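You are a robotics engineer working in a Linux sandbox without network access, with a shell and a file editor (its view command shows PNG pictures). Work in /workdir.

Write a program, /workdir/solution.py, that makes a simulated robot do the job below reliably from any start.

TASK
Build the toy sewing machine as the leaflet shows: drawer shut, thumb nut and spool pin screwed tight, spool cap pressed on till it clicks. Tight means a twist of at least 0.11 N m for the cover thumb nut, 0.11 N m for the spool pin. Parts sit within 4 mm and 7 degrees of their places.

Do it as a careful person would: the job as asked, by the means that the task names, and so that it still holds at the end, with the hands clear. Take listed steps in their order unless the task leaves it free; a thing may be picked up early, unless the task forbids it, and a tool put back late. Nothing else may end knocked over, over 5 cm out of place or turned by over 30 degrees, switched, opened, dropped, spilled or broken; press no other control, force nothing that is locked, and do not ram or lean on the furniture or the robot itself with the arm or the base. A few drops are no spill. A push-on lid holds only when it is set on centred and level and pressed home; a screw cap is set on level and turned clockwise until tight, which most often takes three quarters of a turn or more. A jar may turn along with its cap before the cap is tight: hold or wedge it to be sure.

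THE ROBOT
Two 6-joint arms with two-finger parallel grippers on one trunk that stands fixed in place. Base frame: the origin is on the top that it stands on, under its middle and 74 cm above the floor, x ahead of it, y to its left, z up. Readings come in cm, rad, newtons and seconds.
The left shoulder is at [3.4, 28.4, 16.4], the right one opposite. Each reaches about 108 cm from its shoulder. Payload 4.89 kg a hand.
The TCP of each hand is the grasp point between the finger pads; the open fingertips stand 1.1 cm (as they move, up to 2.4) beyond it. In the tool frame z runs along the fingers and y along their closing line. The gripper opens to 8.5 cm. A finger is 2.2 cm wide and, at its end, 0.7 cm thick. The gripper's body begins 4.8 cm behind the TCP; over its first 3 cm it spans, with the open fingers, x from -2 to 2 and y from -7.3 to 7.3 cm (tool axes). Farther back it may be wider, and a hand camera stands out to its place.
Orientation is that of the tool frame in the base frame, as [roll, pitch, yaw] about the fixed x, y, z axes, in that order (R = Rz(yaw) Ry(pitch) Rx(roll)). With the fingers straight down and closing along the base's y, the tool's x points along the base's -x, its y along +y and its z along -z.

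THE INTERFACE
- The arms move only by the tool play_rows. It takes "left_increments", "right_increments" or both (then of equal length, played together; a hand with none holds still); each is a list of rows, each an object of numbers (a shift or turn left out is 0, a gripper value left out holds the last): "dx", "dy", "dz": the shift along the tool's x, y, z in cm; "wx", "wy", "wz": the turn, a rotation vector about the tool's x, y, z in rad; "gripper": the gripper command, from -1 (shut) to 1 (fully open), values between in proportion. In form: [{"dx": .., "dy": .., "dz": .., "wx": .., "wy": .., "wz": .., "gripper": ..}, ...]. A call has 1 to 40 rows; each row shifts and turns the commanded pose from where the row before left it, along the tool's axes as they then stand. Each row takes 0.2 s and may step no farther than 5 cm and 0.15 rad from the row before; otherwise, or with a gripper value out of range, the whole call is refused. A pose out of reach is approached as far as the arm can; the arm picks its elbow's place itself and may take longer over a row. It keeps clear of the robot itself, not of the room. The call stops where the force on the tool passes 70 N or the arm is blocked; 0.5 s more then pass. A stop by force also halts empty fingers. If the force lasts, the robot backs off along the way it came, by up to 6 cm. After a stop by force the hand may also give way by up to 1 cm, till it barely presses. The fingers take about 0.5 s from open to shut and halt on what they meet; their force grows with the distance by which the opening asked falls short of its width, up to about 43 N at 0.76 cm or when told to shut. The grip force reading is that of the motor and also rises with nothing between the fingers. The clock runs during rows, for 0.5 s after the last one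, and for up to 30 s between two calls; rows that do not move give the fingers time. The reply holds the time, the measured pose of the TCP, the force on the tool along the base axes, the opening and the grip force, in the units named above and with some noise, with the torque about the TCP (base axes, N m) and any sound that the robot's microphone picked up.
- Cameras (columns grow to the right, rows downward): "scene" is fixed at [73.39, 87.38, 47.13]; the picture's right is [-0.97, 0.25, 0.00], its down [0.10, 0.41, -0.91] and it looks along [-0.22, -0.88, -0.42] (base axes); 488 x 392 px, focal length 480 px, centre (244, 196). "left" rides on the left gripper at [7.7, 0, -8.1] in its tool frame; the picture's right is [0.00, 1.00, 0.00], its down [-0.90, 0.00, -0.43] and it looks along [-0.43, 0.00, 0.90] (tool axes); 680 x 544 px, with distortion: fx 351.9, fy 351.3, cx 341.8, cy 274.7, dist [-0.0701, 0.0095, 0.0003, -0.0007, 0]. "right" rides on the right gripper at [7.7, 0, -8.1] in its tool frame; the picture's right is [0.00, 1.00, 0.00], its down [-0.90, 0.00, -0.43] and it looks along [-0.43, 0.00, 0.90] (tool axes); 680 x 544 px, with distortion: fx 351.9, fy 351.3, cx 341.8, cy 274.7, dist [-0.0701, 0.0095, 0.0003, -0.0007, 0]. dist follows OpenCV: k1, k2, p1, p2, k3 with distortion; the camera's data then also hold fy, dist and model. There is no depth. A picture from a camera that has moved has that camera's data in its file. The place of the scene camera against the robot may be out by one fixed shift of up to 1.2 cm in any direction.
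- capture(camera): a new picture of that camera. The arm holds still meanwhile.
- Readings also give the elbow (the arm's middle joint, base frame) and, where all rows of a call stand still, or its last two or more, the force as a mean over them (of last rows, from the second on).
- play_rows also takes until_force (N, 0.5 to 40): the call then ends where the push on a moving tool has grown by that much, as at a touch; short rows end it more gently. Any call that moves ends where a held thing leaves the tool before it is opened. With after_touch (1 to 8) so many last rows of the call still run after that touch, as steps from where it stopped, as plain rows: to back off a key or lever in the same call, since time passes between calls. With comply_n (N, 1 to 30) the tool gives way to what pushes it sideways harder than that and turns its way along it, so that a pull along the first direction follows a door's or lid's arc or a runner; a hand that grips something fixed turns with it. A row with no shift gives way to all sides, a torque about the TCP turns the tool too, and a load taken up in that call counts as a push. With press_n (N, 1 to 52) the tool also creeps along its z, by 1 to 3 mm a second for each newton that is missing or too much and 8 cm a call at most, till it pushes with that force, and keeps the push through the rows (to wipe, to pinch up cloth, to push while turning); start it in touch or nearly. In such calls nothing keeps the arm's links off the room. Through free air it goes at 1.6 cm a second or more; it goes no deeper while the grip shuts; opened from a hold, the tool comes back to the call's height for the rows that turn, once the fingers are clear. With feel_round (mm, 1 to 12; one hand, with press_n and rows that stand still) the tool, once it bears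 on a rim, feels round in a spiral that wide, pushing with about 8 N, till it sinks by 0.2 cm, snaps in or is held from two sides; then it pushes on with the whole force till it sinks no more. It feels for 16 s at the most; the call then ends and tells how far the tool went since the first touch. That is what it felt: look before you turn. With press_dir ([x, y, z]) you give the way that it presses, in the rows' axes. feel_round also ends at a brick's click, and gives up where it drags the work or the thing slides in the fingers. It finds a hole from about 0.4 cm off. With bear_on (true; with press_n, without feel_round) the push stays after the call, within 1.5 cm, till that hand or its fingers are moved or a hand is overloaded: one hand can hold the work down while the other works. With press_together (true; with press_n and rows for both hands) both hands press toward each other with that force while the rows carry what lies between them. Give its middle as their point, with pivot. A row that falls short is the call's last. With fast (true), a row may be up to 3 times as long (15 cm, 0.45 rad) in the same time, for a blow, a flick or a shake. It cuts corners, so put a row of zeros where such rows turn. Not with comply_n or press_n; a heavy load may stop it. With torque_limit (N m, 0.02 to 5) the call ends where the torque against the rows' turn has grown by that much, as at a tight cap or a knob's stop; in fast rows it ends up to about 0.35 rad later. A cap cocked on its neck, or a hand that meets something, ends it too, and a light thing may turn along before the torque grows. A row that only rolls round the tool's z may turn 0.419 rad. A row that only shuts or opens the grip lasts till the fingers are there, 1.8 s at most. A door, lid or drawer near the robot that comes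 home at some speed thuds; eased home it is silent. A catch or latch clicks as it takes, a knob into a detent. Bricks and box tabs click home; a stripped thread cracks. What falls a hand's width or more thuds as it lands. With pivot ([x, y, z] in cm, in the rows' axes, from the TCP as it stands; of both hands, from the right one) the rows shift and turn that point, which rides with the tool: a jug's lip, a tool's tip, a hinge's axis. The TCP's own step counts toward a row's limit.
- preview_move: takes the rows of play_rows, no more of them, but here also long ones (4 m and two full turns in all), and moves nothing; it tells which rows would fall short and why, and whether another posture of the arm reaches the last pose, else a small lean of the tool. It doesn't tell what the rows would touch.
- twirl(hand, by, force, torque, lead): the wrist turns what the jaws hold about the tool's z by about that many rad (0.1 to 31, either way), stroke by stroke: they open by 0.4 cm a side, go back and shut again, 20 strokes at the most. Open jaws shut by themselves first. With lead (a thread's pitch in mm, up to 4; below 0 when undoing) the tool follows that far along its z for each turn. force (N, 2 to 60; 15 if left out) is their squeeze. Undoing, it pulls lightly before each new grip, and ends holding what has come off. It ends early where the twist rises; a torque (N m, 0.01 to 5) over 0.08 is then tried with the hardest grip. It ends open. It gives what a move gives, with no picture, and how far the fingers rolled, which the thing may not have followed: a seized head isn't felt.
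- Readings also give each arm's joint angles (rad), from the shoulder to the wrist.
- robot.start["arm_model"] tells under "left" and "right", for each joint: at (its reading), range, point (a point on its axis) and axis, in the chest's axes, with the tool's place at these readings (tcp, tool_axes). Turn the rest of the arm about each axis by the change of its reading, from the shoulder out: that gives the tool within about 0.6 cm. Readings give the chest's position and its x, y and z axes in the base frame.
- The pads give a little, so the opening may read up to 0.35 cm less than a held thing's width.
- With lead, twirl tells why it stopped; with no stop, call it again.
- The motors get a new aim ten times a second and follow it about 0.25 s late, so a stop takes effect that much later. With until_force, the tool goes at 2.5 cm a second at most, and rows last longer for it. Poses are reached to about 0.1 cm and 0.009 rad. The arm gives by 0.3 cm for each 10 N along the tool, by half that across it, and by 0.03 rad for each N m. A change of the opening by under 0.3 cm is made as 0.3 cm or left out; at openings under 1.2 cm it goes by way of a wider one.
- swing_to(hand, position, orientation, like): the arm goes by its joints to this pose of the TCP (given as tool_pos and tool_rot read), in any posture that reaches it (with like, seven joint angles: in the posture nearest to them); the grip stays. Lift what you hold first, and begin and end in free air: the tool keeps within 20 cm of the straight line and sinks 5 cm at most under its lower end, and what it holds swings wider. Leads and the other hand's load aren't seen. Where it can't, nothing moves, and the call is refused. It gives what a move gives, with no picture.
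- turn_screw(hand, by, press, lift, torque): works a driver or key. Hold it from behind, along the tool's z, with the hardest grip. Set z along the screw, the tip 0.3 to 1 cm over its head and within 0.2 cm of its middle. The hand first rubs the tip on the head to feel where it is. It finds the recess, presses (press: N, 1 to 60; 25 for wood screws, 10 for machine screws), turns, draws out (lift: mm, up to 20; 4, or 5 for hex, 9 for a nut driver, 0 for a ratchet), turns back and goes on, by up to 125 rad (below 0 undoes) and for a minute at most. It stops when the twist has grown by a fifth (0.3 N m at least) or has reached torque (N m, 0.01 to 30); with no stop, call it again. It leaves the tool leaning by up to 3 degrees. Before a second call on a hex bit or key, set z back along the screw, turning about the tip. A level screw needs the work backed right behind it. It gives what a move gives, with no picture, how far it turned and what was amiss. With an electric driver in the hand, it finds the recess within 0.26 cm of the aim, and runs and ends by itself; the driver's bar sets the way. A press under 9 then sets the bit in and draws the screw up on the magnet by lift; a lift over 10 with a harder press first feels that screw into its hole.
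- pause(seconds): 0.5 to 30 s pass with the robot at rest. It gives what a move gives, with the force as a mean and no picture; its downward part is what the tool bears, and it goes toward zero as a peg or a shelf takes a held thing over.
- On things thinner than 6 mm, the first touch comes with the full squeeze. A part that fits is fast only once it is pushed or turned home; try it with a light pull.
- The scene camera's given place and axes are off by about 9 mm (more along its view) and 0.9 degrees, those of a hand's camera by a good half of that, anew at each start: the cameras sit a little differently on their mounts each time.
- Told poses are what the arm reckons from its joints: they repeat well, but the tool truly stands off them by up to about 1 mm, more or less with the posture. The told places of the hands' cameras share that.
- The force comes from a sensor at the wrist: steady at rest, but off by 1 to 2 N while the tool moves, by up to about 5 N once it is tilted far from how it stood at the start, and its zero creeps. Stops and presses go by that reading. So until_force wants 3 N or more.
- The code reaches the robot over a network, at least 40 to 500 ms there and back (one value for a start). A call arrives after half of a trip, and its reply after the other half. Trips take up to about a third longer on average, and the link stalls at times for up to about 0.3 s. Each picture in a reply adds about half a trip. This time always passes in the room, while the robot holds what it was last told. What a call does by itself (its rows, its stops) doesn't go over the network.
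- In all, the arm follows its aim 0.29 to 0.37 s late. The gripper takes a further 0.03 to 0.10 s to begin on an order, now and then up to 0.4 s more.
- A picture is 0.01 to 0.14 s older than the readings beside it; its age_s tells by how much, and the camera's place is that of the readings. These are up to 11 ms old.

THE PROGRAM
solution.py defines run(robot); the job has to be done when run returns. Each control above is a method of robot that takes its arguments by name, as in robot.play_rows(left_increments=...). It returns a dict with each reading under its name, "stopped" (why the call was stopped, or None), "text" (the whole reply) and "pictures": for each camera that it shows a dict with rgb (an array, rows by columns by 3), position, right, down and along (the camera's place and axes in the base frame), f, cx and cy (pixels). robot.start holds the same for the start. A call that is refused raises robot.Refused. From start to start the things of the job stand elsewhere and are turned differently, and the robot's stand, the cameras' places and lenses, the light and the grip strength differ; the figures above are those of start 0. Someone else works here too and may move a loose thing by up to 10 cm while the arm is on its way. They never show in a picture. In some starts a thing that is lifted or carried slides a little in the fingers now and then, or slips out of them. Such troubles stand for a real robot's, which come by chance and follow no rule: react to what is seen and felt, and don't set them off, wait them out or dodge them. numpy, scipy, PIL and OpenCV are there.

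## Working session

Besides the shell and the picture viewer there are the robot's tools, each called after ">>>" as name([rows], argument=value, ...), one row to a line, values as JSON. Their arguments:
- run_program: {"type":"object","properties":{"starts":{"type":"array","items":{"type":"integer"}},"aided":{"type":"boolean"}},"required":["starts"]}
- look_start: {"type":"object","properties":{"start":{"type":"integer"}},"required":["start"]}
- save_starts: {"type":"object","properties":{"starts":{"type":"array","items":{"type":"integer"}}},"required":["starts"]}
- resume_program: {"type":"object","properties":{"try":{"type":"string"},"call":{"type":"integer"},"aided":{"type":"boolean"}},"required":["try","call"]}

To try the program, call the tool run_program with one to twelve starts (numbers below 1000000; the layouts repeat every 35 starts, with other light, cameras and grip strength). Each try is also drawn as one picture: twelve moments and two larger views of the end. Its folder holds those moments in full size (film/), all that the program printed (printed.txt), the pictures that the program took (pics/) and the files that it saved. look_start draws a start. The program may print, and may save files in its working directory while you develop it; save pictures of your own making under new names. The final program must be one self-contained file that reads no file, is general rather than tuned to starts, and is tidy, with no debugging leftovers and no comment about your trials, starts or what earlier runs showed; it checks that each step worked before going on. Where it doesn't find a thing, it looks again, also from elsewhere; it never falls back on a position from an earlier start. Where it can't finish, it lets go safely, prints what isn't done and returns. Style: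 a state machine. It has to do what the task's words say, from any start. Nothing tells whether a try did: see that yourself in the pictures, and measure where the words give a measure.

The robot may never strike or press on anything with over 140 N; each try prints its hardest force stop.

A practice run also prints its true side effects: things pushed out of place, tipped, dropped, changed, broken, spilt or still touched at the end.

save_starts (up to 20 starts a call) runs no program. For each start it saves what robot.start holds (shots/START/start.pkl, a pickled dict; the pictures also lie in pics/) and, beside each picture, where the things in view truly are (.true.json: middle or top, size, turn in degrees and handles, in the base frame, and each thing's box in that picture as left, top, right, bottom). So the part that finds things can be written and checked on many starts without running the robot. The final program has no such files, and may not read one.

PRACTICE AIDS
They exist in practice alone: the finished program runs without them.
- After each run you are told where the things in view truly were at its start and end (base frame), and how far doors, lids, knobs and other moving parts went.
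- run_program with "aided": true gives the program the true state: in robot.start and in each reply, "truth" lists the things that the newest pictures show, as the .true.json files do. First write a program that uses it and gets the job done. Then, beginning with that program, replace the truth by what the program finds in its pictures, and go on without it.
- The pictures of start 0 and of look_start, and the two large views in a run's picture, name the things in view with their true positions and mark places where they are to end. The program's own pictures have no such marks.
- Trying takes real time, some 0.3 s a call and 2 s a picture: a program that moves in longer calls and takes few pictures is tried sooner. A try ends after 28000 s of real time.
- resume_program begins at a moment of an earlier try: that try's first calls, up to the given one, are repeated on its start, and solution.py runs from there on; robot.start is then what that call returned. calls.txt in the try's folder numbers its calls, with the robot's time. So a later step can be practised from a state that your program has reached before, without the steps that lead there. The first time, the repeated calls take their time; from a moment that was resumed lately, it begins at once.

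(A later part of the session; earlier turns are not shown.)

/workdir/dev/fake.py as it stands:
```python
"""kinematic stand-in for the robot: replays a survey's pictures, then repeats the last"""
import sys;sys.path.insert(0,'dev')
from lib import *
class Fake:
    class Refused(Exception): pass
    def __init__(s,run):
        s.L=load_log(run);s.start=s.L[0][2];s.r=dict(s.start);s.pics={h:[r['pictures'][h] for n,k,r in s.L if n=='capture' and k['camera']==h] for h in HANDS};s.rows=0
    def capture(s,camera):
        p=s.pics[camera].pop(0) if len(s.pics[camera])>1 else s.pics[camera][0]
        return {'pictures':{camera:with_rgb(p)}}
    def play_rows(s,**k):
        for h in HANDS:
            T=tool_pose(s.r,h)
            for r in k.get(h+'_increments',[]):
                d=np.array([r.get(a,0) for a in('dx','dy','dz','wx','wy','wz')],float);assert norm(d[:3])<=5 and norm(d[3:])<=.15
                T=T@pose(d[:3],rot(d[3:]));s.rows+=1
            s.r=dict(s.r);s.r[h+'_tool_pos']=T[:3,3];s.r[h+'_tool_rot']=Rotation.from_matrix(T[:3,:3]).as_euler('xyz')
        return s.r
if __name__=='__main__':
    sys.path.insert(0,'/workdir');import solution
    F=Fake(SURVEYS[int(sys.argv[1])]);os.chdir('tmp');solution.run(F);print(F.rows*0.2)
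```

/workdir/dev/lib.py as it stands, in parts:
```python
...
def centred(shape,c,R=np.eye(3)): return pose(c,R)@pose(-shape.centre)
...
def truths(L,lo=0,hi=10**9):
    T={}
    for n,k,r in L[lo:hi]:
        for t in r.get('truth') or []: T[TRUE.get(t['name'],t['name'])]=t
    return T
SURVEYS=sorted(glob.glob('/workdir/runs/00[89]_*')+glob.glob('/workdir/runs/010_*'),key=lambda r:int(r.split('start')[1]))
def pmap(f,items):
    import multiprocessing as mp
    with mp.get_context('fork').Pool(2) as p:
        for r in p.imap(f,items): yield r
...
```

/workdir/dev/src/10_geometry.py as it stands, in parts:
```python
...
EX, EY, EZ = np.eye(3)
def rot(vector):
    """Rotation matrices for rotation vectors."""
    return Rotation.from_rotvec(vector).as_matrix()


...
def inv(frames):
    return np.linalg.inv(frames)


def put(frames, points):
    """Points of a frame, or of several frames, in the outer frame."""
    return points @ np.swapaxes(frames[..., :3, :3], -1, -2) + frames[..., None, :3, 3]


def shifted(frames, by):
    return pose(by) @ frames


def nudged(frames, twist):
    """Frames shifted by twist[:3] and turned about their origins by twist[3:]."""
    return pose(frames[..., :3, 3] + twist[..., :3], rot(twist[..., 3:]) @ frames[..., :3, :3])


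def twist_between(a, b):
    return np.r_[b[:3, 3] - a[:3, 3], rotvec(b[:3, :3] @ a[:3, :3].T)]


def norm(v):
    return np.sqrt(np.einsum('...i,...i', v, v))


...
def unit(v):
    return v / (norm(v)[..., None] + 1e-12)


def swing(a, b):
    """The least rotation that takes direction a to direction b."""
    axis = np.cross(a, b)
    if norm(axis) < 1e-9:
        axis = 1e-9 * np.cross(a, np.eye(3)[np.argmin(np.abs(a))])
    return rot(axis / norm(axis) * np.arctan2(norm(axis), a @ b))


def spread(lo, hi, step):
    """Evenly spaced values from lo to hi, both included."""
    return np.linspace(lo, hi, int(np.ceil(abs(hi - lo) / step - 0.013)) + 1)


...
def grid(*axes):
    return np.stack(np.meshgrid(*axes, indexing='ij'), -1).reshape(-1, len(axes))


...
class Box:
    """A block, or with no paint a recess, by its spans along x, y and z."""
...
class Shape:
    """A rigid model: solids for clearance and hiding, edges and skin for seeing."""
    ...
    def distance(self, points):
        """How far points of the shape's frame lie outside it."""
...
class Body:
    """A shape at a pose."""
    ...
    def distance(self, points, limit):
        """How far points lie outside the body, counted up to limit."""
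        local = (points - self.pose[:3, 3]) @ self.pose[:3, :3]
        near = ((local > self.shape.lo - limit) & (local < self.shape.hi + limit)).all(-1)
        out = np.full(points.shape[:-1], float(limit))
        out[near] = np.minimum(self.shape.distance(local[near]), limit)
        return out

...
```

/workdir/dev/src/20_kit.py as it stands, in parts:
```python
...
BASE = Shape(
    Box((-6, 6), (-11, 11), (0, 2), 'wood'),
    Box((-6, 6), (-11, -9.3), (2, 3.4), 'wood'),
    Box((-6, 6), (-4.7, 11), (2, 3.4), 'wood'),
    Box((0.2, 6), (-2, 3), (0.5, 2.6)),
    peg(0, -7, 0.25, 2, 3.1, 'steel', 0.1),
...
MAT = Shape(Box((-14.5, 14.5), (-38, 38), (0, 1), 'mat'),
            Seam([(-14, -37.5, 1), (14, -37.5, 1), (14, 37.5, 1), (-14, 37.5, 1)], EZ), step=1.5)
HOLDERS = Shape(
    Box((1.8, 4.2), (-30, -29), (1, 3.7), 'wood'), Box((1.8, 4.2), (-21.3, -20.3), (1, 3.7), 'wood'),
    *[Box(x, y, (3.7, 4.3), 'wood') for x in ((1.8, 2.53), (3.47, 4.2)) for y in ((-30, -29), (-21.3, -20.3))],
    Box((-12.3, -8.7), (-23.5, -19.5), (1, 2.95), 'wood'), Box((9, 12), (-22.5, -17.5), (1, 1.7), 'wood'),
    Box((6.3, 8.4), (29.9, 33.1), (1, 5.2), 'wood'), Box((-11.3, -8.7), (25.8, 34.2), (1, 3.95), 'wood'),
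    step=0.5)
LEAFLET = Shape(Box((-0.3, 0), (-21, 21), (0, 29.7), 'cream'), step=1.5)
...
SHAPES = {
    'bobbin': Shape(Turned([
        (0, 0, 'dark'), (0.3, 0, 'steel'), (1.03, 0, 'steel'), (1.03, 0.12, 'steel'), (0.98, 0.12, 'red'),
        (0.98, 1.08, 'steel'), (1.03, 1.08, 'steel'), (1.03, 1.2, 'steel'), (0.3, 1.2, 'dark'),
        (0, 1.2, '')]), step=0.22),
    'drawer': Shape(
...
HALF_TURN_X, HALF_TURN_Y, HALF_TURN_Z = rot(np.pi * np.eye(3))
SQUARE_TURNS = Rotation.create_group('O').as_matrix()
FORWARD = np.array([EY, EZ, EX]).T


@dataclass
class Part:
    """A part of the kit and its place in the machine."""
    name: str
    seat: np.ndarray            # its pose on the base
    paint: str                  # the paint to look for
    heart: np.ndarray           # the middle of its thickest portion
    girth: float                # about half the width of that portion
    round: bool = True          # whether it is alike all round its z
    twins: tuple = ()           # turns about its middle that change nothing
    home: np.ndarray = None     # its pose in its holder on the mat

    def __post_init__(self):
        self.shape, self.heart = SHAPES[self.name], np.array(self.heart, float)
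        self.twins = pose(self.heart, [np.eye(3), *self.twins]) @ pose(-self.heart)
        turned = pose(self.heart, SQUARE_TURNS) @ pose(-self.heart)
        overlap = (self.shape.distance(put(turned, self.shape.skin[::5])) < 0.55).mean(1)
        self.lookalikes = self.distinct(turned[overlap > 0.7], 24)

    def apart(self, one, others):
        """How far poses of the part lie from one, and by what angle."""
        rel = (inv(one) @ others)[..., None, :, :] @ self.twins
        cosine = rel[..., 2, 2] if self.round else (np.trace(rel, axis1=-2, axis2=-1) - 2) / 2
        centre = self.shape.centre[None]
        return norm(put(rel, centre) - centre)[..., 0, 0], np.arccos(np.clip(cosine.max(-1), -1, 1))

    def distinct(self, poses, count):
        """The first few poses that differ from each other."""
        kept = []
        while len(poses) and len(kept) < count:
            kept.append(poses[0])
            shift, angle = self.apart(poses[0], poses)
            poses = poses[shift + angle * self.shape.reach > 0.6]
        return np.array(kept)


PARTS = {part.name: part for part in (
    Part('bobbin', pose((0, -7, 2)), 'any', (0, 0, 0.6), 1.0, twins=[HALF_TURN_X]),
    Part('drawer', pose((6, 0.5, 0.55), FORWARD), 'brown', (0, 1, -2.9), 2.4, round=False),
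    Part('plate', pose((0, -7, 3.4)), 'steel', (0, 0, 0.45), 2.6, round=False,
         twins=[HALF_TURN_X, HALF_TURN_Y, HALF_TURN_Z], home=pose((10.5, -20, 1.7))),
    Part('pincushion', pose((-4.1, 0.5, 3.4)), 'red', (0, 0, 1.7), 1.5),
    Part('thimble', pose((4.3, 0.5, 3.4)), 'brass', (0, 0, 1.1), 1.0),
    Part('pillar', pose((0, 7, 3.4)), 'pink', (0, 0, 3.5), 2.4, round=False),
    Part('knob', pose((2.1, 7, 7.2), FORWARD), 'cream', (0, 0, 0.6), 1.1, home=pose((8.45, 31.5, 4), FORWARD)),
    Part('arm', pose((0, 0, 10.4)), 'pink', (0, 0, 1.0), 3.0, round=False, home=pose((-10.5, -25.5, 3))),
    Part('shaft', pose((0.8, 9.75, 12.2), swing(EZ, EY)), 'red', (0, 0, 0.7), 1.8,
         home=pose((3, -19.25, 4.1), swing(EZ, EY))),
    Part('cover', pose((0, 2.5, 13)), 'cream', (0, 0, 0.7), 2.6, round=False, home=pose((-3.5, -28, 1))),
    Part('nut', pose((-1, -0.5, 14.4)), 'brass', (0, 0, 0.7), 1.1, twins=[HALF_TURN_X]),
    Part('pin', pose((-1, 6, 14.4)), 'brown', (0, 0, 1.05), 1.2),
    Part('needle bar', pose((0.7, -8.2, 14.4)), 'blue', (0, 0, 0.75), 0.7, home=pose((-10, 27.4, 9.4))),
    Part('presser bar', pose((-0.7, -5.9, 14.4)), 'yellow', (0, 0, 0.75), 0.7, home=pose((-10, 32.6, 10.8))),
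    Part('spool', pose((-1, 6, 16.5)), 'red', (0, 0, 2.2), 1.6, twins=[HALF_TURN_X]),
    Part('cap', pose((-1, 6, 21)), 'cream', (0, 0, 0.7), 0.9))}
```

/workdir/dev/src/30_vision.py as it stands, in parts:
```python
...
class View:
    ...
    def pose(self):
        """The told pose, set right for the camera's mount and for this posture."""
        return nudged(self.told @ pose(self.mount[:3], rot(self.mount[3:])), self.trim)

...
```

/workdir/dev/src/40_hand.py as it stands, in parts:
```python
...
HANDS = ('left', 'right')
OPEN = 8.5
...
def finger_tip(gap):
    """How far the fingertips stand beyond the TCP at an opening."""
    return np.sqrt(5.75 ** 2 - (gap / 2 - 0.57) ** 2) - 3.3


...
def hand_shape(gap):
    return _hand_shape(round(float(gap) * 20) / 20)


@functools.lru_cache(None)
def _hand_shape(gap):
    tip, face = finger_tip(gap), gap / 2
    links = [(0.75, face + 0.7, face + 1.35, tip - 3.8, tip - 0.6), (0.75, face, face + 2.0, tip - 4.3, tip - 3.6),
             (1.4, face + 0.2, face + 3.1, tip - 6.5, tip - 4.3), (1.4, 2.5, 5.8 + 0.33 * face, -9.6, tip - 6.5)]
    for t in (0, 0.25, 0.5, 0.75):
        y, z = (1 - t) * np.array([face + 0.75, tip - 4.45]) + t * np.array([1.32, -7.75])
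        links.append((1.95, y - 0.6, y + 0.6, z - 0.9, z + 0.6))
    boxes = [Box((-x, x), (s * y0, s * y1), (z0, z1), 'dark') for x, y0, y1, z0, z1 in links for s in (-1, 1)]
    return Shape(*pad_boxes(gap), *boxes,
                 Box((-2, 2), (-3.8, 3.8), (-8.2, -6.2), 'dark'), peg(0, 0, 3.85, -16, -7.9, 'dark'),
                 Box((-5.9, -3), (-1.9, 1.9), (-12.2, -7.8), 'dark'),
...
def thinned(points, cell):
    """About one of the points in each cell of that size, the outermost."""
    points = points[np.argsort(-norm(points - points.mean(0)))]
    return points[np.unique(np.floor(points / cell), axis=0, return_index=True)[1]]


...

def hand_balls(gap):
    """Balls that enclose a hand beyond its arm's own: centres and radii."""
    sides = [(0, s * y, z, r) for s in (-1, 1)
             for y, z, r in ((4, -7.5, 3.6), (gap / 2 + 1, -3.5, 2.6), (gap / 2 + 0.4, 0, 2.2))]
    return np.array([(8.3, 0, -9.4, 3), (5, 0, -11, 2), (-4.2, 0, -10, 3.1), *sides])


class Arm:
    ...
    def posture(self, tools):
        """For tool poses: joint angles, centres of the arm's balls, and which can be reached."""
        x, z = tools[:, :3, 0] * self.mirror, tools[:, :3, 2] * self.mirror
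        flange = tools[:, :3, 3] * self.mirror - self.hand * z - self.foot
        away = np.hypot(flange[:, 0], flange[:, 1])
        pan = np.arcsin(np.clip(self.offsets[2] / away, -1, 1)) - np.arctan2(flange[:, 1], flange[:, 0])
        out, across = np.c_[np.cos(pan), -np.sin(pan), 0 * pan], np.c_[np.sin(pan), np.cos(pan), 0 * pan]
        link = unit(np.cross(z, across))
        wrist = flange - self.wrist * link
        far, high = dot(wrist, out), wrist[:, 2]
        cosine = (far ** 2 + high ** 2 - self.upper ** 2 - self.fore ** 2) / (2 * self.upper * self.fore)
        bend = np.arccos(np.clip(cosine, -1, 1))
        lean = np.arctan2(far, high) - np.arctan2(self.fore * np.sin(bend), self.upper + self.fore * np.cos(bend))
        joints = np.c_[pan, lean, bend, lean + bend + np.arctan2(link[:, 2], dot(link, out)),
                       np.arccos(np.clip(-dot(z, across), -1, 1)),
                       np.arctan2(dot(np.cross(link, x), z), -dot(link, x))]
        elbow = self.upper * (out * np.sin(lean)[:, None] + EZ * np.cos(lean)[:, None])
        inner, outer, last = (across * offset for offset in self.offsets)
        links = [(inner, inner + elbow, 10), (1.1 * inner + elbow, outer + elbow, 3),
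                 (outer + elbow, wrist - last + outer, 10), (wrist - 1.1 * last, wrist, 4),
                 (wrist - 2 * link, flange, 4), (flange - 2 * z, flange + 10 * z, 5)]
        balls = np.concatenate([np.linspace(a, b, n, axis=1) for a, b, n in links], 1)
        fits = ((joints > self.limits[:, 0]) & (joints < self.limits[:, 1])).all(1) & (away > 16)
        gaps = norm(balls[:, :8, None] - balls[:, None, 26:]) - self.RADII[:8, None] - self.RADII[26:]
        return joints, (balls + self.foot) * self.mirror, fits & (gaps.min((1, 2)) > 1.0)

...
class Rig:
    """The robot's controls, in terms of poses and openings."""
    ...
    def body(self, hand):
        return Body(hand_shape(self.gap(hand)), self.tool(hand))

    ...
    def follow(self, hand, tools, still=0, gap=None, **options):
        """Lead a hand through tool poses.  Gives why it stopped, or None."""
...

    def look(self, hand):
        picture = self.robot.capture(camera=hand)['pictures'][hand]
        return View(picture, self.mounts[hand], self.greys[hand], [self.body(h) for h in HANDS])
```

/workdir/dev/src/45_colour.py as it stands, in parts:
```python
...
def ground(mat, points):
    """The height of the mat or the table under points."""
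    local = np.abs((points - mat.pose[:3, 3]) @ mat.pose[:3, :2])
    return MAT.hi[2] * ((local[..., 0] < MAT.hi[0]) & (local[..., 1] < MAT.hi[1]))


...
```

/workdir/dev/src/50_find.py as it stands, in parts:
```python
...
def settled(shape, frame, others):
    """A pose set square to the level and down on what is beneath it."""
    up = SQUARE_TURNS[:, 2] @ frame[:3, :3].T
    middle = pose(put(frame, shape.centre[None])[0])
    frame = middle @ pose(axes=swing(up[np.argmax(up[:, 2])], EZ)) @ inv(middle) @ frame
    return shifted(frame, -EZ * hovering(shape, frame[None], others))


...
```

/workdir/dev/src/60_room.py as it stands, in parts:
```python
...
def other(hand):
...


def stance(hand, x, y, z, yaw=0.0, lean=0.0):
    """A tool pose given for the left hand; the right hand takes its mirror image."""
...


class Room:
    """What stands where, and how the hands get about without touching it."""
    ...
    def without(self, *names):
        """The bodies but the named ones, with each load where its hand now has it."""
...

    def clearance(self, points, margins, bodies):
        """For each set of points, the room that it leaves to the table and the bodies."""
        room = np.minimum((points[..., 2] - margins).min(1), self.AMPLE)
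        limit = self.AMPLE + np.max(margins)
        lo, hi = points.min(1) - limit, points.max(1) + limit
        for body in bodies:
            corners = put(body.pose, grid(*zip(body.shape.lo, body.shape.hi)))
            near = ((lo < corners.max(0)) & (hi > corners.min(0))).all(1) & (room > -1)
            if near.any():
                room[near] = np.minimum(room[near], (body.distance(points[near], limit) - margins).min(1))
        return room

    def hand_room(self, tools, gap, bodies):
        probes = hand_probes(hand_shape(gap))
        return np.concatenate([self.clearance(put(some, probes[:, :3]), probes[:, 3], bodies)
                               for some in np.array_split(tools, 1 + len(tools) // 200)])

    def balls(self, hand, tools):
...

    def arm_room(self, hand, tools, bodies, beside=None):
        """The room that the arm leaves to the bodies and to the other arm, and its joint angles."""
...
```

```bash
cd /workdir && python3 - <<'E'
p='dev/src/20_kit.py';s=open(p).read()
a=s.index("@dataclass\nclass Part");b=s.index("    def __post_init__")
s=s[:a]+'''@dataclass
class Pinch:
    """A way to hold a part, with points given midway between the pads."""
    axis: np.ndarray            # the closing line
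    width: float
    lo: tuple                   # corners of the patch on which the pads may bear
    hi: tuple
    aims: tuple = ()            # where to hold it, the best first; by default in the middle
    cost: float = 0.0


def waist(width, low, high, *heights, cost=0.0):
    return Pinch(EX, width, (0, 0, low), (0, 0, high), [(0, 0, z) for z in heights], cost)


@dataclass(eq=False)
class Part:
    """A part of the kit and its place in the machine."""
    name: str
    seat: np.ndarray            # its pose on the base
    depth: float                # how far it slides from the first touch to its seat
    paint: str                  # the paint to look for
    heart: np.ndarray           # the middle of its thickest portion
    girth: float                # about half the width of that portion
    pinches: list
    host: str = 'base'          # what guides it to its seat
    way: tuple = (0, 0, 1)      # the side of the base from which it comes
    finish: str = None          # what is left to do once it is on: shut, screw or click
    round: bool = True          # whether it is alike all round its z
    twins: tuple = ()           # turns about its middle that change nothing
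    home: np.ndarray = None     # its pose in its holder on the mat

'''+s[b:]
a=s.index("PARTS = {")
s=s[:a]+'''PARTS = {part.name: part for part in (
    Part('bobbin', pose((0, -7, 2)), 1.1, 'any', (0, 0, 0.6), 1.0, [waist(2.04, 0, 1.2)], twins=[HALF_TURN_X]),
    Part('drawer', pose((6, 0.5, 0.55), FORWARD), 5.85, 'brown', (0, 1, -2.9), 2.4,
         [Pinch(EX, 1.4, (0, 1, 0.65), (0, 1, 1.55), [(0, 1, 1.45)]),
          Pinch(EX, 4.9, (0, 0, -5.85), (0, 2, 0), [(0, 1, -2.9), (0, 1, -1), (0, 1, -4.8)])],
         way=EX, finish='shut', round=False),
    Part('plate', pose((0, -7, 3.4)), 0.8, 'steel', (0, 0, 0.45), 2.6,
         [Pinch(EX, 4.8, (0, -3.8, 0), (0, 3.8, 0.9), [(0, y, 0.45) for y in (0, -2, 2)]),
          Pinch(EY, 7.6, (-2.4, 0, 0), (2.4, 0, 0.9), cost=1)],
         round=False, twins=[HALF_TURN_X, HALF_TURN_Y, HALF_TURN_Z], home=pose((10.5, -20, 1.7))),
    Part('pincushion', pose((-4.1, 0.5, 3.4)), 1.0, 'red', (0, 0, 1.7), 1.5, [waist(3.25, 0.1, 1.6)]),
    Part('thimble', pose((4.3, 0.5, 3.4)), 1.5, 'brass', (0, 0, 1.1), 1.0, [waist(1.88, 0, 1.75, 1.1)]),
    Part('pillar', pose((0, 7, 3.4)), 12.2, 'pink', (0, 0, 3.5), 2.4,
         [Pinch(EX, 4.2, (0, -2.5, 0), (0, 2.5, 7), [(0, -0.5, 5.7), (0, 0, 3.5), (0, 0, 1.3)]),
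          Pinch(EY, 5.0, (-2.1, 0, 0), (2.1, 0, 7), [(-0.5, 0, 5.7), (0, 0, 3.5), (0, 0, 1.3)])], round=False),
    Part('knob', pose((2.1, 7, 7.2), FORWARD), 1.5, 'cream', (0, 0, 0.6), 1.1, [waist(2.8, 0.05, 1.1, 0.9)],
         host='pillar', way=EX, home=pose((8.45, 31.5, 4), FORWARD)),
    Part('arm', pose((0, 0, 10.4)), 5.2, 'pink', (0, 0, 1.0), 3.0,
         [Pinch(EX, 4.2, (0, -9.7, 0), (0, 9.5, 2.6), [(0, y, 1.3) for y in (0.5, -2, 3, -6.5)])],
         round=False, home=pose((-10.5, -25.5, 3))),
    Part('shaft', pose((0.8, 9.75, 12.2), swing(EZ, EY)), 1.5, 'red', (0, 0, 0.7), 1.8,
         [waist(5.6, 0.1, 1.3), Pinch(EZ, 1.4, (-1, 0.8, 0.7), (1, 2.6, 0.7), [(0, 2.1, 0.7)], cost=0.5),
          waist(0.8, -6.5, -0.5, -3)],
         host='arm', home=pose((3, -19.25, 4.1), swing(EZ, EY))),
    Part('cover', pose((0, 2.5, 13)), 2.6, 'cream', (0, 0, 0.7), 2.6,
         [Pinch(EX, 4.2, (0, -7, 0), (0, 7, 1.4), [(0, y, 0.7) for y in (0.25, -2.3, 2.8, -5, 5.3)])],
         host='arm', round=False, home=pose((-3.5, -28, 1))),
    Part('nut', pose((-1, -0.5, 14.4)), 1.2, 'brass', (0, 0, 0.7), 1.1, [waist(2.44, 0.05, 1.35)],
         host='arm', finish='screw', twins=[HALF_TURN_X]),
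    Part('pin', pose((-1, 6, 14.4)), 1.2, 'brown', (0, 0, 1.05), 1.2, [waist(2.46, 0, 2.08)], finish='screw'),
    Part('needle bar', pose((0.7, -8.2, 14.4)), 8.4, 'blue', (0, 0, 0.75), 0.7, [waist(1.4, 0.1, 1.4)],
         host='arm', home=pose((-10, 27.4, 9.4))),
    Part('presser bar', pose((-0.7, -5.9, 14.4)), 9.8, 'yellow', (0, 0, 0.75), 0.7, [waist(1.4, 0.1, 1.4)],
         host='arm', home=pose((-10, 32.6, 10.8))),
    Part('spool', pose((-1, 6, 16.5)), 5.3, 'red', (0, 0, 2.2), 1.6, [waist(3.0, 0, 4.4, 3.2, 2.2)],
         host='pin', twins=[HALF_TURN_X]),
    Part('cap', pose((-1, 6, 21)), 0.8, 'cream', (0, 0, 0.7), 0.9, [waist(1.8, 0, 1.15)],
         host='pin', finish='click'))}


'''
s=s.replace('''    def distinct(self, poses, count):''','''    def variants(self, frame):
        """The poses that are as good as this one."""
        if not self.round:
            return frame @ self.twins
        level = pose(axes=rot(EZ * np.arctan2(-frame[2, 0], frame[2, 1])))
        return ((frame @ level @ self.twins)[:, None] @ SPINS).reshape(-1, 4, 4)

    def nearest(self, frame, like):
        """The pose as good as frame that is turned least from another."""
        twins = frame @ self.twins
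        if self.round:
            twins = np.array([pose(t[:3, 3], swing(like[:3, 2], t[:3, 2]) @ like[:3, :3]) for t in twins])
        return twins[np.argmax(np.trace(inv(like) @ twins, axis1=1, axis2=2))]

    def distinct(self, poses, count):''')
s=s.replace("FORWARD = np","SPINS = pose(axes=rot(np.arange(24)[:, None] * np.pi / 12 * EZ))\nFORWARD = np")
open(p,'w').write(s)

p='dev/src/40_hand.py';s=open(p).read()
a=s.index("@functools.lru_cache(None)\ndef hand_probes");b=s.index("def hand_balls")
s=s[:a]+'''@functools.lru_cache(None)
def hand_probes(shape, rough):
    """Points on a hand and how much room each wants beyond itself."""
    skin, tip = shape.skin, shape.hi[2]
    low, high = skin[:, 2] > tip - 0.01, skin[:, 2] < tip - 6.6
    cells = (1.2, 2.5, 5) if rough else (0.05, 0.7, 1.5)
    groups = [thinned(skin[which], cell) for which, cell in zip((low, ~low & ~high, high), cells)]
    return np.vstack([np.c_[points, np.full(len(points), margin)] for points, margin in zip(groups, (0, 0.1, 0.7))])


'''+s[b:]
s=s.replace("        return joints, (balls + self.foot) * self.mirror, fits & (gaps.min((1, 2)) > 1.0)","        balls += self.foot\n        off_trunk = np.maximum(balls[..., 1] - 14, balls[..., 0] - 12).min(1) > 0\n        return joints, balls * self.mirror, fits & off_trunk & (gaps.min((1, 2)) > 1.0)")
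s=s.replace('''    def look(self, hand):''','''    def slide(self, hand, end, step, still=2, **options):
        """Move a hand straight to a pose, by so much in each row."""
        start = self.tool(hand)
        twist = twist_between(start, end)
        count = 1 + int(max(norm(twist[:3]) / step, norm(twist[3:]) / 0.06))
        tools = nudged(start, np.linspace(0, 1, count + 1)[1:, None] * twist)
        return self.follow(hand, tools, still, **options)

    def grip(self, hand, gap):
        self.follow(hand, [], still=3, gap=gap)

    def look(self, hand):''')
open(p,'w').write(s)

p='dev/src/60_room.py';s=open(p).read()
s=s.replace('''    def clearance(self, points, margins, bodies):''','''    def clearance(self, points, margins, bodies, table=0.0):''').replace("(points[..., 2] - margins).min(1)","(points[..., 2] - margins).min(1) - table")
s=s.replace('''    def hand_room(self, tools, gap, bodies):
        probes = hand_probes(hand_shape(gap))
        return np.concatenate([self.clearance(put(some, probes[:, :3]), probes[:, 3], bodies)
                               for some in np.array_split(tools, 1 + len(tools) // 200)])''','''    def hand_room(self, tools, gap, bodies, table=0.0, rough=False):
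        probes = hand_probes(hand_shape(gap), rough)
        return np.concatenate([self.clearance(put(some, probes[:, :3]), probes[:, 3], bodies, table)
                               for some in np.array_split(tools, 1 + len(tools) * len(probes) // 100000)])''')
open(p,'w').write(s)
E
cat > dev/src/70_grips.py <<'E'
# ---------------------------------------------------------------------- grips

STANDOFF, HOVER, LET_GO = 3.0, 1.2, 0.8


@dataclass(eq=False)
class Grip:
    tool: np.ndarray      # the tool's pose in the part's frame
    width: float
    cost: float
    axial: bool           # whether the tool's z runs down the part's own


@functools.lru_cache(None)
def grips(part):
    """The ways in which a hand can hold a part; the firmer, the less they cost."""
    found = []
    for pinch in part.pinches:
        patch = grid(*[spread(a, b, 0.1) for a, b in zip(pinch.lo, pinch.hi)])
        tip, fingers = finger_tip(pinch.width), hand_probes(hand_shape(pinch.width + LET_GO), False)
        ahead = -EZ if pinch.axis[2] == 0 else -EY
        sides = (1,) if part.round and pinch.axis[2] == 0 else (1, -1)
        for (rank, aim), side, angle in itertools.product(
                enumerate(pinch.aims or [patch.mean(0)]), sides, np.arange(24) * np.pi / 12):
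            axes = np.array([np.cross(side * pinch.axis, ahead), side * pinch.axis, ahead]).T @ rot(angle * EY)
            for aside, deep in itertools.product((0, -0.45, 0.45), (-0.1, 0.15, 0.38, 0.6, 0.85, 1.3)):
                tool = pose(aim, axes) @ pose((aside, 0, deep - tip))
                touch = put(inv(tool), patch)[:, [0, 2]] - [0, tip]
                touch = touch[(np.abs(touch - [0, -1.85]) < [1.05, 1.8]).all(1)]
                if len(touch) < 5 or (part.shape.distance(put(tool, fingers[:, :3])) - fingers[:, 3]).min() < 0.12:
                    continue
                across, along = np.abs(touch.mean(0))
                cost = 0.2 / norm(touch.std(0)) + 0.2 / along + 0.4 * across + max(along - 1.3, 0)
                found.append(Grip(tool, pinch.width, cost + 0.25 * rank + pinch.cost, angle == aside == 0))
    return found


def backed(tools, by):
    return tools @ pose(-by * EZ)


@dataclass
class Plan:
    hand: str
    grip: Grip
    opening: float
    start: np.ndarray     # the part's pose where it is taken
    end: np.ndarray       # and where it is let go
    final: bool           # whether that is its seat
    cost: float


class Planner:
    """Chooses the hand and the grip that take a part to its seat, or else to a better place for a new grip."""

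    FIRM = ('mat', 'base', 'holders')

    def __init__(self, room, part, seated, failed):
        self.room, self.part, self.failed = room, part, failed
        self.body, self.others = room.bodies[part.name], room.without(part.name)
        self.firm = [room.bodies[name] for name in (*self.FIRM, *seated)]
        self.loose = [body for body in self.others if body not in self.firm]

    def plan(self, seat):
        usable = [g for g in grips(self.part) if g.axial or self.part.finish != 'screw']
        direct = self.search(usable, self.part.variants(seat), True)
        if direct and direct.cost < 5.5:
            return direct
        for rests in self.rests(seat):
            aside = self.search(grips(self.part), rests, False)
            if aside and not (direct and direct.cost < aside.cost + 1.5):
                return aside
            if direct:
                break
        return direct

    def rests(self, seat):
        """Sets of poses on free spots of the mat: first the right way up, then a quarter turn from it."""
        shape, mat = self.part.shape, self.room.bodies['mat']
        spots = put(mat.pose, grid(spread(-11, 11, 1), spread(-34, 34, 1), [1.5]))
        free = np.min([body.distance(spots, 9) for body in self.others if body is not mat], 0)
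        worth, places = free - 0.06 * norm(spots - self.body.centre) - 0.15 * np.abs(spots[:, 0] - 52), []
        for _ in range(3):
            places.append(spots[np.argmax(worth)])
            worth[norm(spots - places[-1]) < 7] = -np.inf
        squat = shape.size[2] < 1.2 * shape.size[0] and self.part.round and seat[2, 2] > 0.9
        for tilts in ([0 * EX] + [0.35 * EX, -0.35 * EX] * bool(squat), np.array([EX, -EX, EY, -EY]) * np.pi / 2):
            axes = (SPINS[::2, None, :3, :3] @ rot(tilts) @ self.part.seat[:3, :3]).reshape(-1, 3, 3)
            poses = pose(np.array(places)[:, None], axes).reshape(-1, 4, 4) @ pose(-shape.centre)
            poses[:, 2, 3] += MAT.hi[2] - put(poses, shape.skin)[..., 2].min(1)
            points = put(poses, shape.skin[::4])
            room = self.room.clearance(points, 0, [body for body in self.others if body is not mat])
            yield poses[(room > 0.8) & (ground(mat, points) > 0).all(1)]

    def rough_costs(self, choice, frames):
        """For each grip and each pose of the part, a cost that the true one is not below."""
        tools = frames @ np.array([grip.tool for grip in choice])[:, None]
        lean = np.arccos(np.clip(-tools[..., 2, 2], -1, 1))
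        costs = np.where(lean < 1.6, lean ** 2 + 2 * tools[..., 2, 1] ** 2, np.inf)
        widths = np.array([grip.width for grip in choice])[:, None]
        for width in np.unique(widths):
            some = np.isfinite(costs) & (widths == width)
            if some.any():
                costs[some] += self.crowding(tools[some], width, width + LET_GO, rough=True)
        return costs

    def crowding(self, tools, width, opening, rough=False):
        """The cost of the hand's coming near other things as it opens or shuts."""
        firm = np.minimum(*[self.room.hand_room(tools, gap, self.firm, 0, rough) for gap in (width, opening)])
        costs = np.where(firm > 0.11, 0.012 / np.maximum(firm, 0.1) ** 2, np.inf)
        some = np.isfinite(costs)
        if some.any():
            loose = self.room.hand_room(tools[some], opening, self.loose, -9, rough)
            costs[some] += np.where(loose > 0.05, 0.25 / np.maximum(loose, 0.05) - 0.125, np.inf)
        return costs

    def true_costs(self, grip, frames, rough, path):
        """For each hand, the least cost of holding the part at one of these poses, and that pose."""
        some = np.argsort(rough)[:min(48, np.isfinite(rough).sum())]
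        frames, opening = frames[some], grip.width + LET_GO
        tools = frames @ grip.tool
        costs = rough[some] - self.crowding(tools, grip.width, opening, True)
        costs += self.crowding(tools, grip.width, opening)
        costs += 0.3 * norm(unit(path)[:2]) - 0.3 * tools[:, :2, 0] @ unit(path)[:2]
        along = np.vstack([tools, backed(tools, STANDOFF / 2), backed(tools, STANDOFF), shifted(tools, path)])
        clear = self.room.hand_room(along[len(tools):], opening, self.others).reshape(3, -1).min(0)
        best = {}
        for hand in HANDS:
            room, joints = self.room.arm_room(hand, along, self.others, stance(other(hand), *Room.PARKED))
            room, joints = room.reshape(4, -1).min(0), joints[:len(tools)]
            strain = (np.abs(joints - [0, 0.2, 1.7, 1.57, 1.57, 0]) / [1.9, 1.5, 1.5, 1.9, 1.5, 4.4]) ** 4
            total = np.where((room > 0.5) & (clear > 0.1), costs + strain.sum(1) + 0.3 * (Room.AMPLE - room), np.inf)
            for tool in [plan.start @ plan.grip.tool for plan in self.failed if plan.hand == hand]:
                total += 0.6 * (np.trace(inv(tool) @ tools, axis1=1, axis2=2) > 3.7)
            best[hand] = total.min(), frames[np.argmin(total)]
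        return best

    def search(self, choice, ends, final):
        if not len(ends):
            return None
        starts = self.part.variants(self.body.pose)
        way = self.room.bodies['base'].pose[:3, :3] @ self.part.way
        path = way * (self.part.depth + HOVER) if final else EZ * HOVER
        taking = self.rough_costs(choice, starts)
        possible = np.isfinite(taking).any(1)
        if not possible.any():
            return None
        choice, taking = list(itertools.compress(choice, possible)), taking[possible]
        leaving = self.rough_costs(choice, ends)
        bounds = np.array([grip.cost for grip in choice]) + taking.min(1) + leaving.min(1)
        best = None
        for count, i in enumerate(np.argsort(bounds)[:150]):
            if not bounds[i] + 0.02 * count < (best.cost if best else np.inf):
                break
            takes = self.true_costs(choice[i], starts, taking[i], EZ * STANDOFF)
            leaves = self.true_costs(choice[i], ends, leaving[i], path)
            for hand in HANDS:
                cost = choice[i].cost + takes[hand][0] + leaves[hand][0]
                if cost < (best.cost if best else np.inf):
                    best = Plan(hand, choice[i], 0, takes[hand][1], leaves[hand][1], final, cost)
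        if best:
            best.opening = self.widest(best)
        return best

    def widest(self, plan):
        """The widest opening of some that leaves the hand room on its way in."""
        tools = backed(plan.start @ plan.grip.tool, np.linspace(0, STANDOFF, 4)[:, None])
        gaps = np.minimum(plan.grip.width + np.array([2.0, 1.4, LET_GO]), OPEN)
        rooms = np.array([[self.room.hand_room(tools, gap, bodies, table).min()
                           for bodies, table in ((self.firm, 0), (self.loose, -9))] for gap in gaps])
        return gaps[np.argmax((rooms >= np.minimum(rooms[-1] - 0.02, 0.5)).all(1))]


E
cat > dev/t_plan.py <<'E'
import sys;sys.path.insert(0,'dev')
from dims import *
from fake import Fake
def scene(i):
    run=SURVEYS[i];m,tr,mat,base,lf=pickle.load(open(run+'/static.pkl','rb'));P=pickle.load(open(run+'/parts.pkl','rb'))
    F=Fake(run);room=Room(Rig(F));T=truths(F.L)
    room.bodies.update(mat=Body(MAT,mat),base=Body(BASE,base),holders=Body(HOLDERS,mat),leaflet=Body(LEAFLET,lf),cloth=Body(Shape(Box((-25,-3),(-66,-42),(0,8),'yellow'),step=3),mat))
    for n in PARTS:
        b=room.bodies[n]=Body(SHAPES[n],P[n])
        if n in('cap','thimble','pincushion','bobbin','nut') and T[n]['tilt']<3: b.pose=centred(b.shape,T[n]['centre'])
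    return room
def one(i):
    room=scene(i);done=[];out=f'{i}:';t=time.time()
    for n,p in PARTS.items():
        seat=room.bodies['base'].pose@p.seat
        for k in range(3):
            if len(sys.argv)>2 and n not in sys.argv[2:]: break
            t0=time.time();pl=Planner(room,p,done,[]).plan(seat)
            if not pl: out+=f' | NONE {n}';break
            a,b=pl.start@pl.grip.tool,pl.end@pl.grip.tool
            if ',' not in sys.argv[1] or pl.cost>3.3 or (not pl.final and n!='pin') or len(sys.argv)>2: out+=f" | {n} {pl.hand[0]} {'' if pl.final else 'REST '}c{pl.cost:.1f} g{pl.grip.cost:.1f} w{pl.grip.width}+{pl.opening-pl.grip.width:.1f} {np.degrees(np.arccos(min(1,-a[2,2]))):.0f}/{np.degrees(np.arccos(min(1,-b[2,2]))):.0f} {time.time()-t0:.0f}s"
            room.bodies[n].pose=pl.end if pl.final else settled(p.shape,pl.end,[room.bodies['mat']])
            if pl.final: break
        room.bodies[n].pose=seat;done.append(n)
    return out+f' [{time.time()-t:.0f}s]'
if __name__=='__main__':
    t=time.time();print({n:len(grips(p)) for n,p in PARTS.items()},time.time()-t)
    for r in pmap(one,eval('['+sys.argv[1]+']')): print(r,flush=True)
E
sleep 200; cat tmp/find_all.txt | cut -d']' -f3- | grep -n '|'; python3 dev/t_plan.py 12
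```

```text
3: | low pincushion 0.29
6: | BAD pincushion 0.36 d0.4 a0.20 at [-4. 28.  3.]
9: | BAD pincushion 0.37 d0.3 a0.22 at [ 5. 37.  3.]
13: | low bobbin 0.28
16: | BAD pincushion 0.33 d0.4 a0.22 at [-5. 28.  3.]
17: | low bobbin 0.23
{'bobbin': 390, 'drawer': 2620, 'plate': 3320, 'pincushion': 410, 'thimble': 410, 'pillar': 4354, 'knob': 364, 'arm': 1968, 'shaft': 1049, 'cover': 3408, 'nut': 402, 'pin': 418, 'needle bar': 364, 'presser bar': 360, 'spool': 836, 'cap': 390} 10.821200609207153
12: | bobbin l REST c2.8 g2.0 w2.04+0.8 15/0 6s | bobbin l c5.4 g2.3 w2.04+2.0 60/30 1s | NONE drawer | plate r c1.6 g0.7 w4.8+2.0 15/15 2s | pincushion l c1.1 g0.9 w3.25+2.0 0/0 1s | thimble l c3.8 g1.2 w1.88+2.0 9/75 1s | pillar l c0.8 g0.4 w5.0+2.0 0/0 1s | knob l c2.9 g1.6 w2.8+2.0 5/0 2s | arm r c0.6 g0.4 w4.2+2.0 0/0 0s | shaft r c1.1 g0.9 w5.6+2.0 0/0 3s | cover r c1.0 g0.7 w4.2+2.0 0/0 0s | nut l REST c1.9 g1.5 w2.44+0.8 15/5 3s | nut l c1.3 g1.0 w2.44+2.0 0/0 0s | pin l REST c3.0 g1.1 w2.46+2.0 29/60 1s | pin l c0.8 g0.6 w2.46+2.0 0/0 0s | needle bar l c1.2 g1.0 w1.4+2.0 0/0 1s | presser bar l c1.2 g1.0 w1.4+2.0 0/0 1s | spool r c0.5 g0.4 w3.0+2.0 1/0 4s | cap l c1.6 g1.4 w1.8+2.0 0/0 1s [62s]
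```

```bash
cd /workdir && cat > tmp/t14.py <<'E'
import sys;sys.path.insert(0,'dev')
from t_plan import *
room=scene(int(sys.argv[1]));p=PARTS[sys.argv[2]];P=Planner(room,p,[],[]);seat=room.bodies['base'].pose@p.seat;G=grips(p);print(P.body.pose)
for nm,fr in [('take',p.variants(P.body.pose)),('seat',p.variants(seat))]+[('rest',r) for r in P.rests(seat)]:
    print(nm,len(fr),end=' ')
    if len(fr): c=P.rough_costs(G,fr);print({w:(np.isfinite(c[[g.width==w for g in G]]).any(1).sum(),c[[g.width==w for g in G]].min()) for w in {g.width for g in G}})
E
python3 tmp/t14.py 12 drawer
```

```text
[[  0.71   -0.01   -0.704  55.657]
 [ -0.689  -0.218  -0.692 -40.591]
 [ -0.146   0.976  -0.162   0.357]
 [  0.      0.      0.      1.   ]]
take 1 {1.4: (np.int64(21), np.float64(0.10292587250849983)), 4.9: (np.int64(466), np.float64(0.0797337304417318))}
seat 1 {1.4: (np.int64(72), np.float64(0.018749991296334048)), 4.9: (np.int64(0), np.float64(inf))}
rest 29 {1.4: (np.int64(60), np.float64(0.016275608391573427)), 4.9: (np.int64(412), np.float64(0.009763060861728338))}
rest 136 {1.4: (np.int64(190), np.float64(0.003)), 4.9: (np.int64(1696), np.float64(0.003))}
```

```bash
cd /workdir && cat >> tmp/t14.py <<'E'
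fr=p.variants(P.body.pose);c=P.rough_costs(G,fr)+np.array([g.cost for g in G])[:,None]
for i in np.argsort(c.min(1))[:4]:
    print(G[i].cost,{h:v[0] for h,v in P.true_costs(G[i],fr,c[i],EZ*3).items()});T=fr[[c[i].argmin()]]@G[i].tool
    print(T[0,:3].T,room.hand_room(T,G[i].width+.8,P.firm),room.hand_room(T,G[i].width+.8,P.loose,-9),[room.arm_room(h,T,P.others) for h in HANDS])
fr=next(P.rests(seat));c=P.rough_costs(G,fr);print({h:v[0] for h,v in P.true_costs(G[i],fr,c[i],EZ*3).items()} if np.isfinite(c[i]).any() else 'no rest')
t=P.rough_costs(G,p.variants(P.body.pose)).min(1);print(np.sort(t+c.min(1))[:5],P.search(G,fr,False))
E
python3 tmp/t14.py 12 drawer | tail -22
```

```text
0.48716630267706135 {'left': np.float64(inf), 'right': np.float64(inf)}
[[ -0.683  -0.724   0.096]
 [ -0.71    0.689   0.146]
 [ -0.172   0.031  -0.985]
 [ 58.26  -38.525   3.27 ]] [0.64] [2.] [(array([-9.]), array([[0.828, 1.434, 0.   , 1.293, 1.465, 1.629]])), (array([-0.782]), array([[-0.191,  0.396,  1.926,  2.146,  1.573, -0.999]]))]
0.48716630267706135 {'left': np.float64(inf), 'right': np.float64(inf)}
[[  0.683   0.724  -0.096]
 [  0.71   -0.689  -0.146]
 [ -0.172   0.031  -0.985]
 [ 58.26  -38.525   3.27 ]] [0.64] [2.] [(array([-9.]), array([[ 0.828,  1.434,  0.   ,  1.293,  1.465, -1.513]])), (array([-0.782]), array([[-0.191,  0.396,  1.926,  2.146,  1.573,  2.142]]))]
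0.510800523485156 {'left': np.float64(inf), 'right': np.float64(inf)}
[[  0.683   0.724  -0.096]
 [  0.71   -0.689  -0.146]
 [ -0.172   0.031  -0.985]
 [ 57.953 -38.851   3.313]] [0.684] [2.] [(array([-9.]), array([[ 0.833,  1.434,  0.   ,  1.294,  1.464, -1.508]])), (array([-0.738]), array([[-0.198,  0.389,  1.935,  2.148,  1.574,  2.136]]))]
0.510800523485156 {'left': np.float64(inf), 'right': np.float64(inf)}
[[ -0.683  -0.724   0.096]
 [ -0.71    0.689   0.146]
 [ -0.172   0.031  -0.985]
 [ 57.953 -38.851   3.313]] [0.684] [2.] [(array([-9.]), array([[0.833, 1.434, 0.   , 1.294, 1.464, 1.633]])), (array([-0.738]), array([[-0.198,  0.389,  1.935,  2.148,  1.574, -1.006]]))]
{'left': np.float64(0.6592772212113297), 'right': np.float64(0.6622361254434636)}
[0.107 0.107 0.108 0.108 0.108] None
```

```bash
cd /workdir && python3 - <<'E'
p='dev/src/70_grips.py';s=open(p).read()
a=s.index("    def rough_costs");b=s.index("    def widest")
s=s[:a]+'''    def arm_costs(self, tools, slack=0.0):
        """For each hand, the cost of its arm's posture at tool poses."""
        costs = []
        for hand in HANDS:
            room, joints = self.room.arm_room(hand, tools, self.others, stance(other(hand), *Room.PARKED))
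            strain = (np.abs(joints - [0, 0.2, 1.7, 1.57, 1.57, 0]) / [1.9, 1.5, 1.5, 1.9, 1.5, 4.4]) ** 4
            costs.append(np.where(room > 0.3 - slack, strain.sum(1) + 0.3 * (Room.AMPLE - room) ** 2, np.inf))
        return np.array(costs)

    def hand_costs(self, tools, width, rough=False):
        """The cost of the hand's leaning and of its coming near other things as it opens or shuts."""
        firm = np.minimum(*[self.room.hand_room(tools, width + by, self.firm, 0, rough) for by in (0, LET_GO)])
        lean = np.arccos(np.clip(-tools[:, 2, 2], -1, 1))
        costs = np.where(firm > 0.11, 0.012 / np.maximum(firm, 0.1) ** 2, np.inf)
        some = np.isfinite(costs)
        if some.any():
            loose = self.room.hand_room(tools[some], width + LET_GO, self.loose, -9, rough)
            costs[some] += np.where(loose > 0.05, 0.25 / np.maximum(loose, 0.05) - 0.125, np.inf)
        return costs + lean ** 2 + 0.3 * lean ** 4 + 2 * tools[:, 2, 1] ** 2

    def rough_costs(self, choice, frames):
        """For each hand, grip and pose of the part, about the least that holding it there may cost."""
        tools = frames @ np.array([grip.tool for grip in choice])[:, None]
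        costs = np.full((2, *tools.shape[:2]), np.inf)
        some = tools[..., 2, 2] < 0.03
        if some.any():
            _, first, alike = np.unique(np.round(tools[some][:, :3, :2].reshape(-1, 6) * 30), True, True, axis=0)
            costs[:, some] = self.arm_costs(tools[some][first], 0.3)[:, alike.ravel()]
        widths = np.array([grip.width for grip in choice])[:, None]
        for width in np.unique(widths):
            some = np.isfinite(costs).any(0) & (widths == width)
            if some.any():
                costs[:, some] += self.hand_costs(tools[some], width, rough=True)
        return costs

    def true_costs(self, grip, frames, rough, path):
        """For each hand, the least cost of holding the part at one of these poses, and that pose."""
        frames = frames[np.unique([i for row in rough for i in np.argsort(row)[:24] if np.isfinite(row[i])])]
        tools = frames @ grip.tool
        costs = self.hand_costs(tools, grip.width) + 0.3 * (norm(unit(path)[:2]) - tools[:, :2, 0] @ unit(path)[:2])
        costs += 5 * (1 - np.abs(frames[:, 2, :3]).max(1))
        for plan in self.failed:
            costs += 0.6 * (np.trace(inv(plan.start @ plan.grip.tool) @ tools, axis1=1, axis2=2) > 3.7)
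        along = np.vstack([tools, backed(tools, STANDOFF / 2), backed(tools, STANDOFF), shifted(tools, path)])
        clear = self.room.hand_room(along[len(tools):], grip.width + LET_GO, self.others).reshape(3, -1).min(0)
        costs = np.where(clear > 0.1, costs, np.inf) + self.arm_costs(along).reshape(2, 4, -1).max(1)
        return costs.min(1), frames[costs.argmin(1)]

    def search(self, choice, ends, final):
        starts = self.part.variants(self.body.pose)
        way = self.room.bodies['base'].pose[:3, :3] @ self.part.way
        path = way * (self.part.depth + HOVER) if final else EZ * HOVER
        taking = self.rough_costs(choice, starts)
        possible = np.isfinite(taking).any((0, 2))
        if not (possible.any() and len(ends)):
            return None
        choice, taking = list(itertools.compress(choice, possible)), taking[:, possible]
        leaving, holding = self.rough_costs(choice, ends), np.array([g.cost * (1 + 0.4 * final) for g in choice])
        bounds, best = holding + (taking.min(2) + leaving.min(2)).min(0), None
        for count, i in enumerate(np.argsort(bounds)[:150]):
            if not bounds[i] + 0.02 * count < (best.cost if best else np.inf):
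                break
            take, start = self.true_costs(choice[i], starts, taking[:, i], EZ * STANDOFF)
            leave, end = self.true_costs(choice[i], ends, leaving[:, i], path)
            for hand, cost, *poses in zip(HANDS, holding[i] + take + leave, start, end):
                if cost < (best.cost if best else np.inf):
                    best = Plan(hand, choice[i], 0, *poses, final, cost)
        if best:
            best.opening = self.widest(best)
        return best

'''+s[b:]
s=s.replace("direct.cost < 5.5","direct.cost < 4.5").replace("aside.cost + 1.5","aside.cost + 2")
# faster grip table: check the hand against the part roughly
s=s.replace("hand_shape(pinch.width + LET_GO), False)","hand_shape(pinch.width + LET_GO), True)")
open(p,'w').write(s)
E
sed -i 's/pl.cost>3.3/pl.cost>4/' dev/t_plan.py; (python3 dev/t_plan.py "*range(24)," > tmp/plan_all.txt 2>&1 &)
```

```text
(no output)
```

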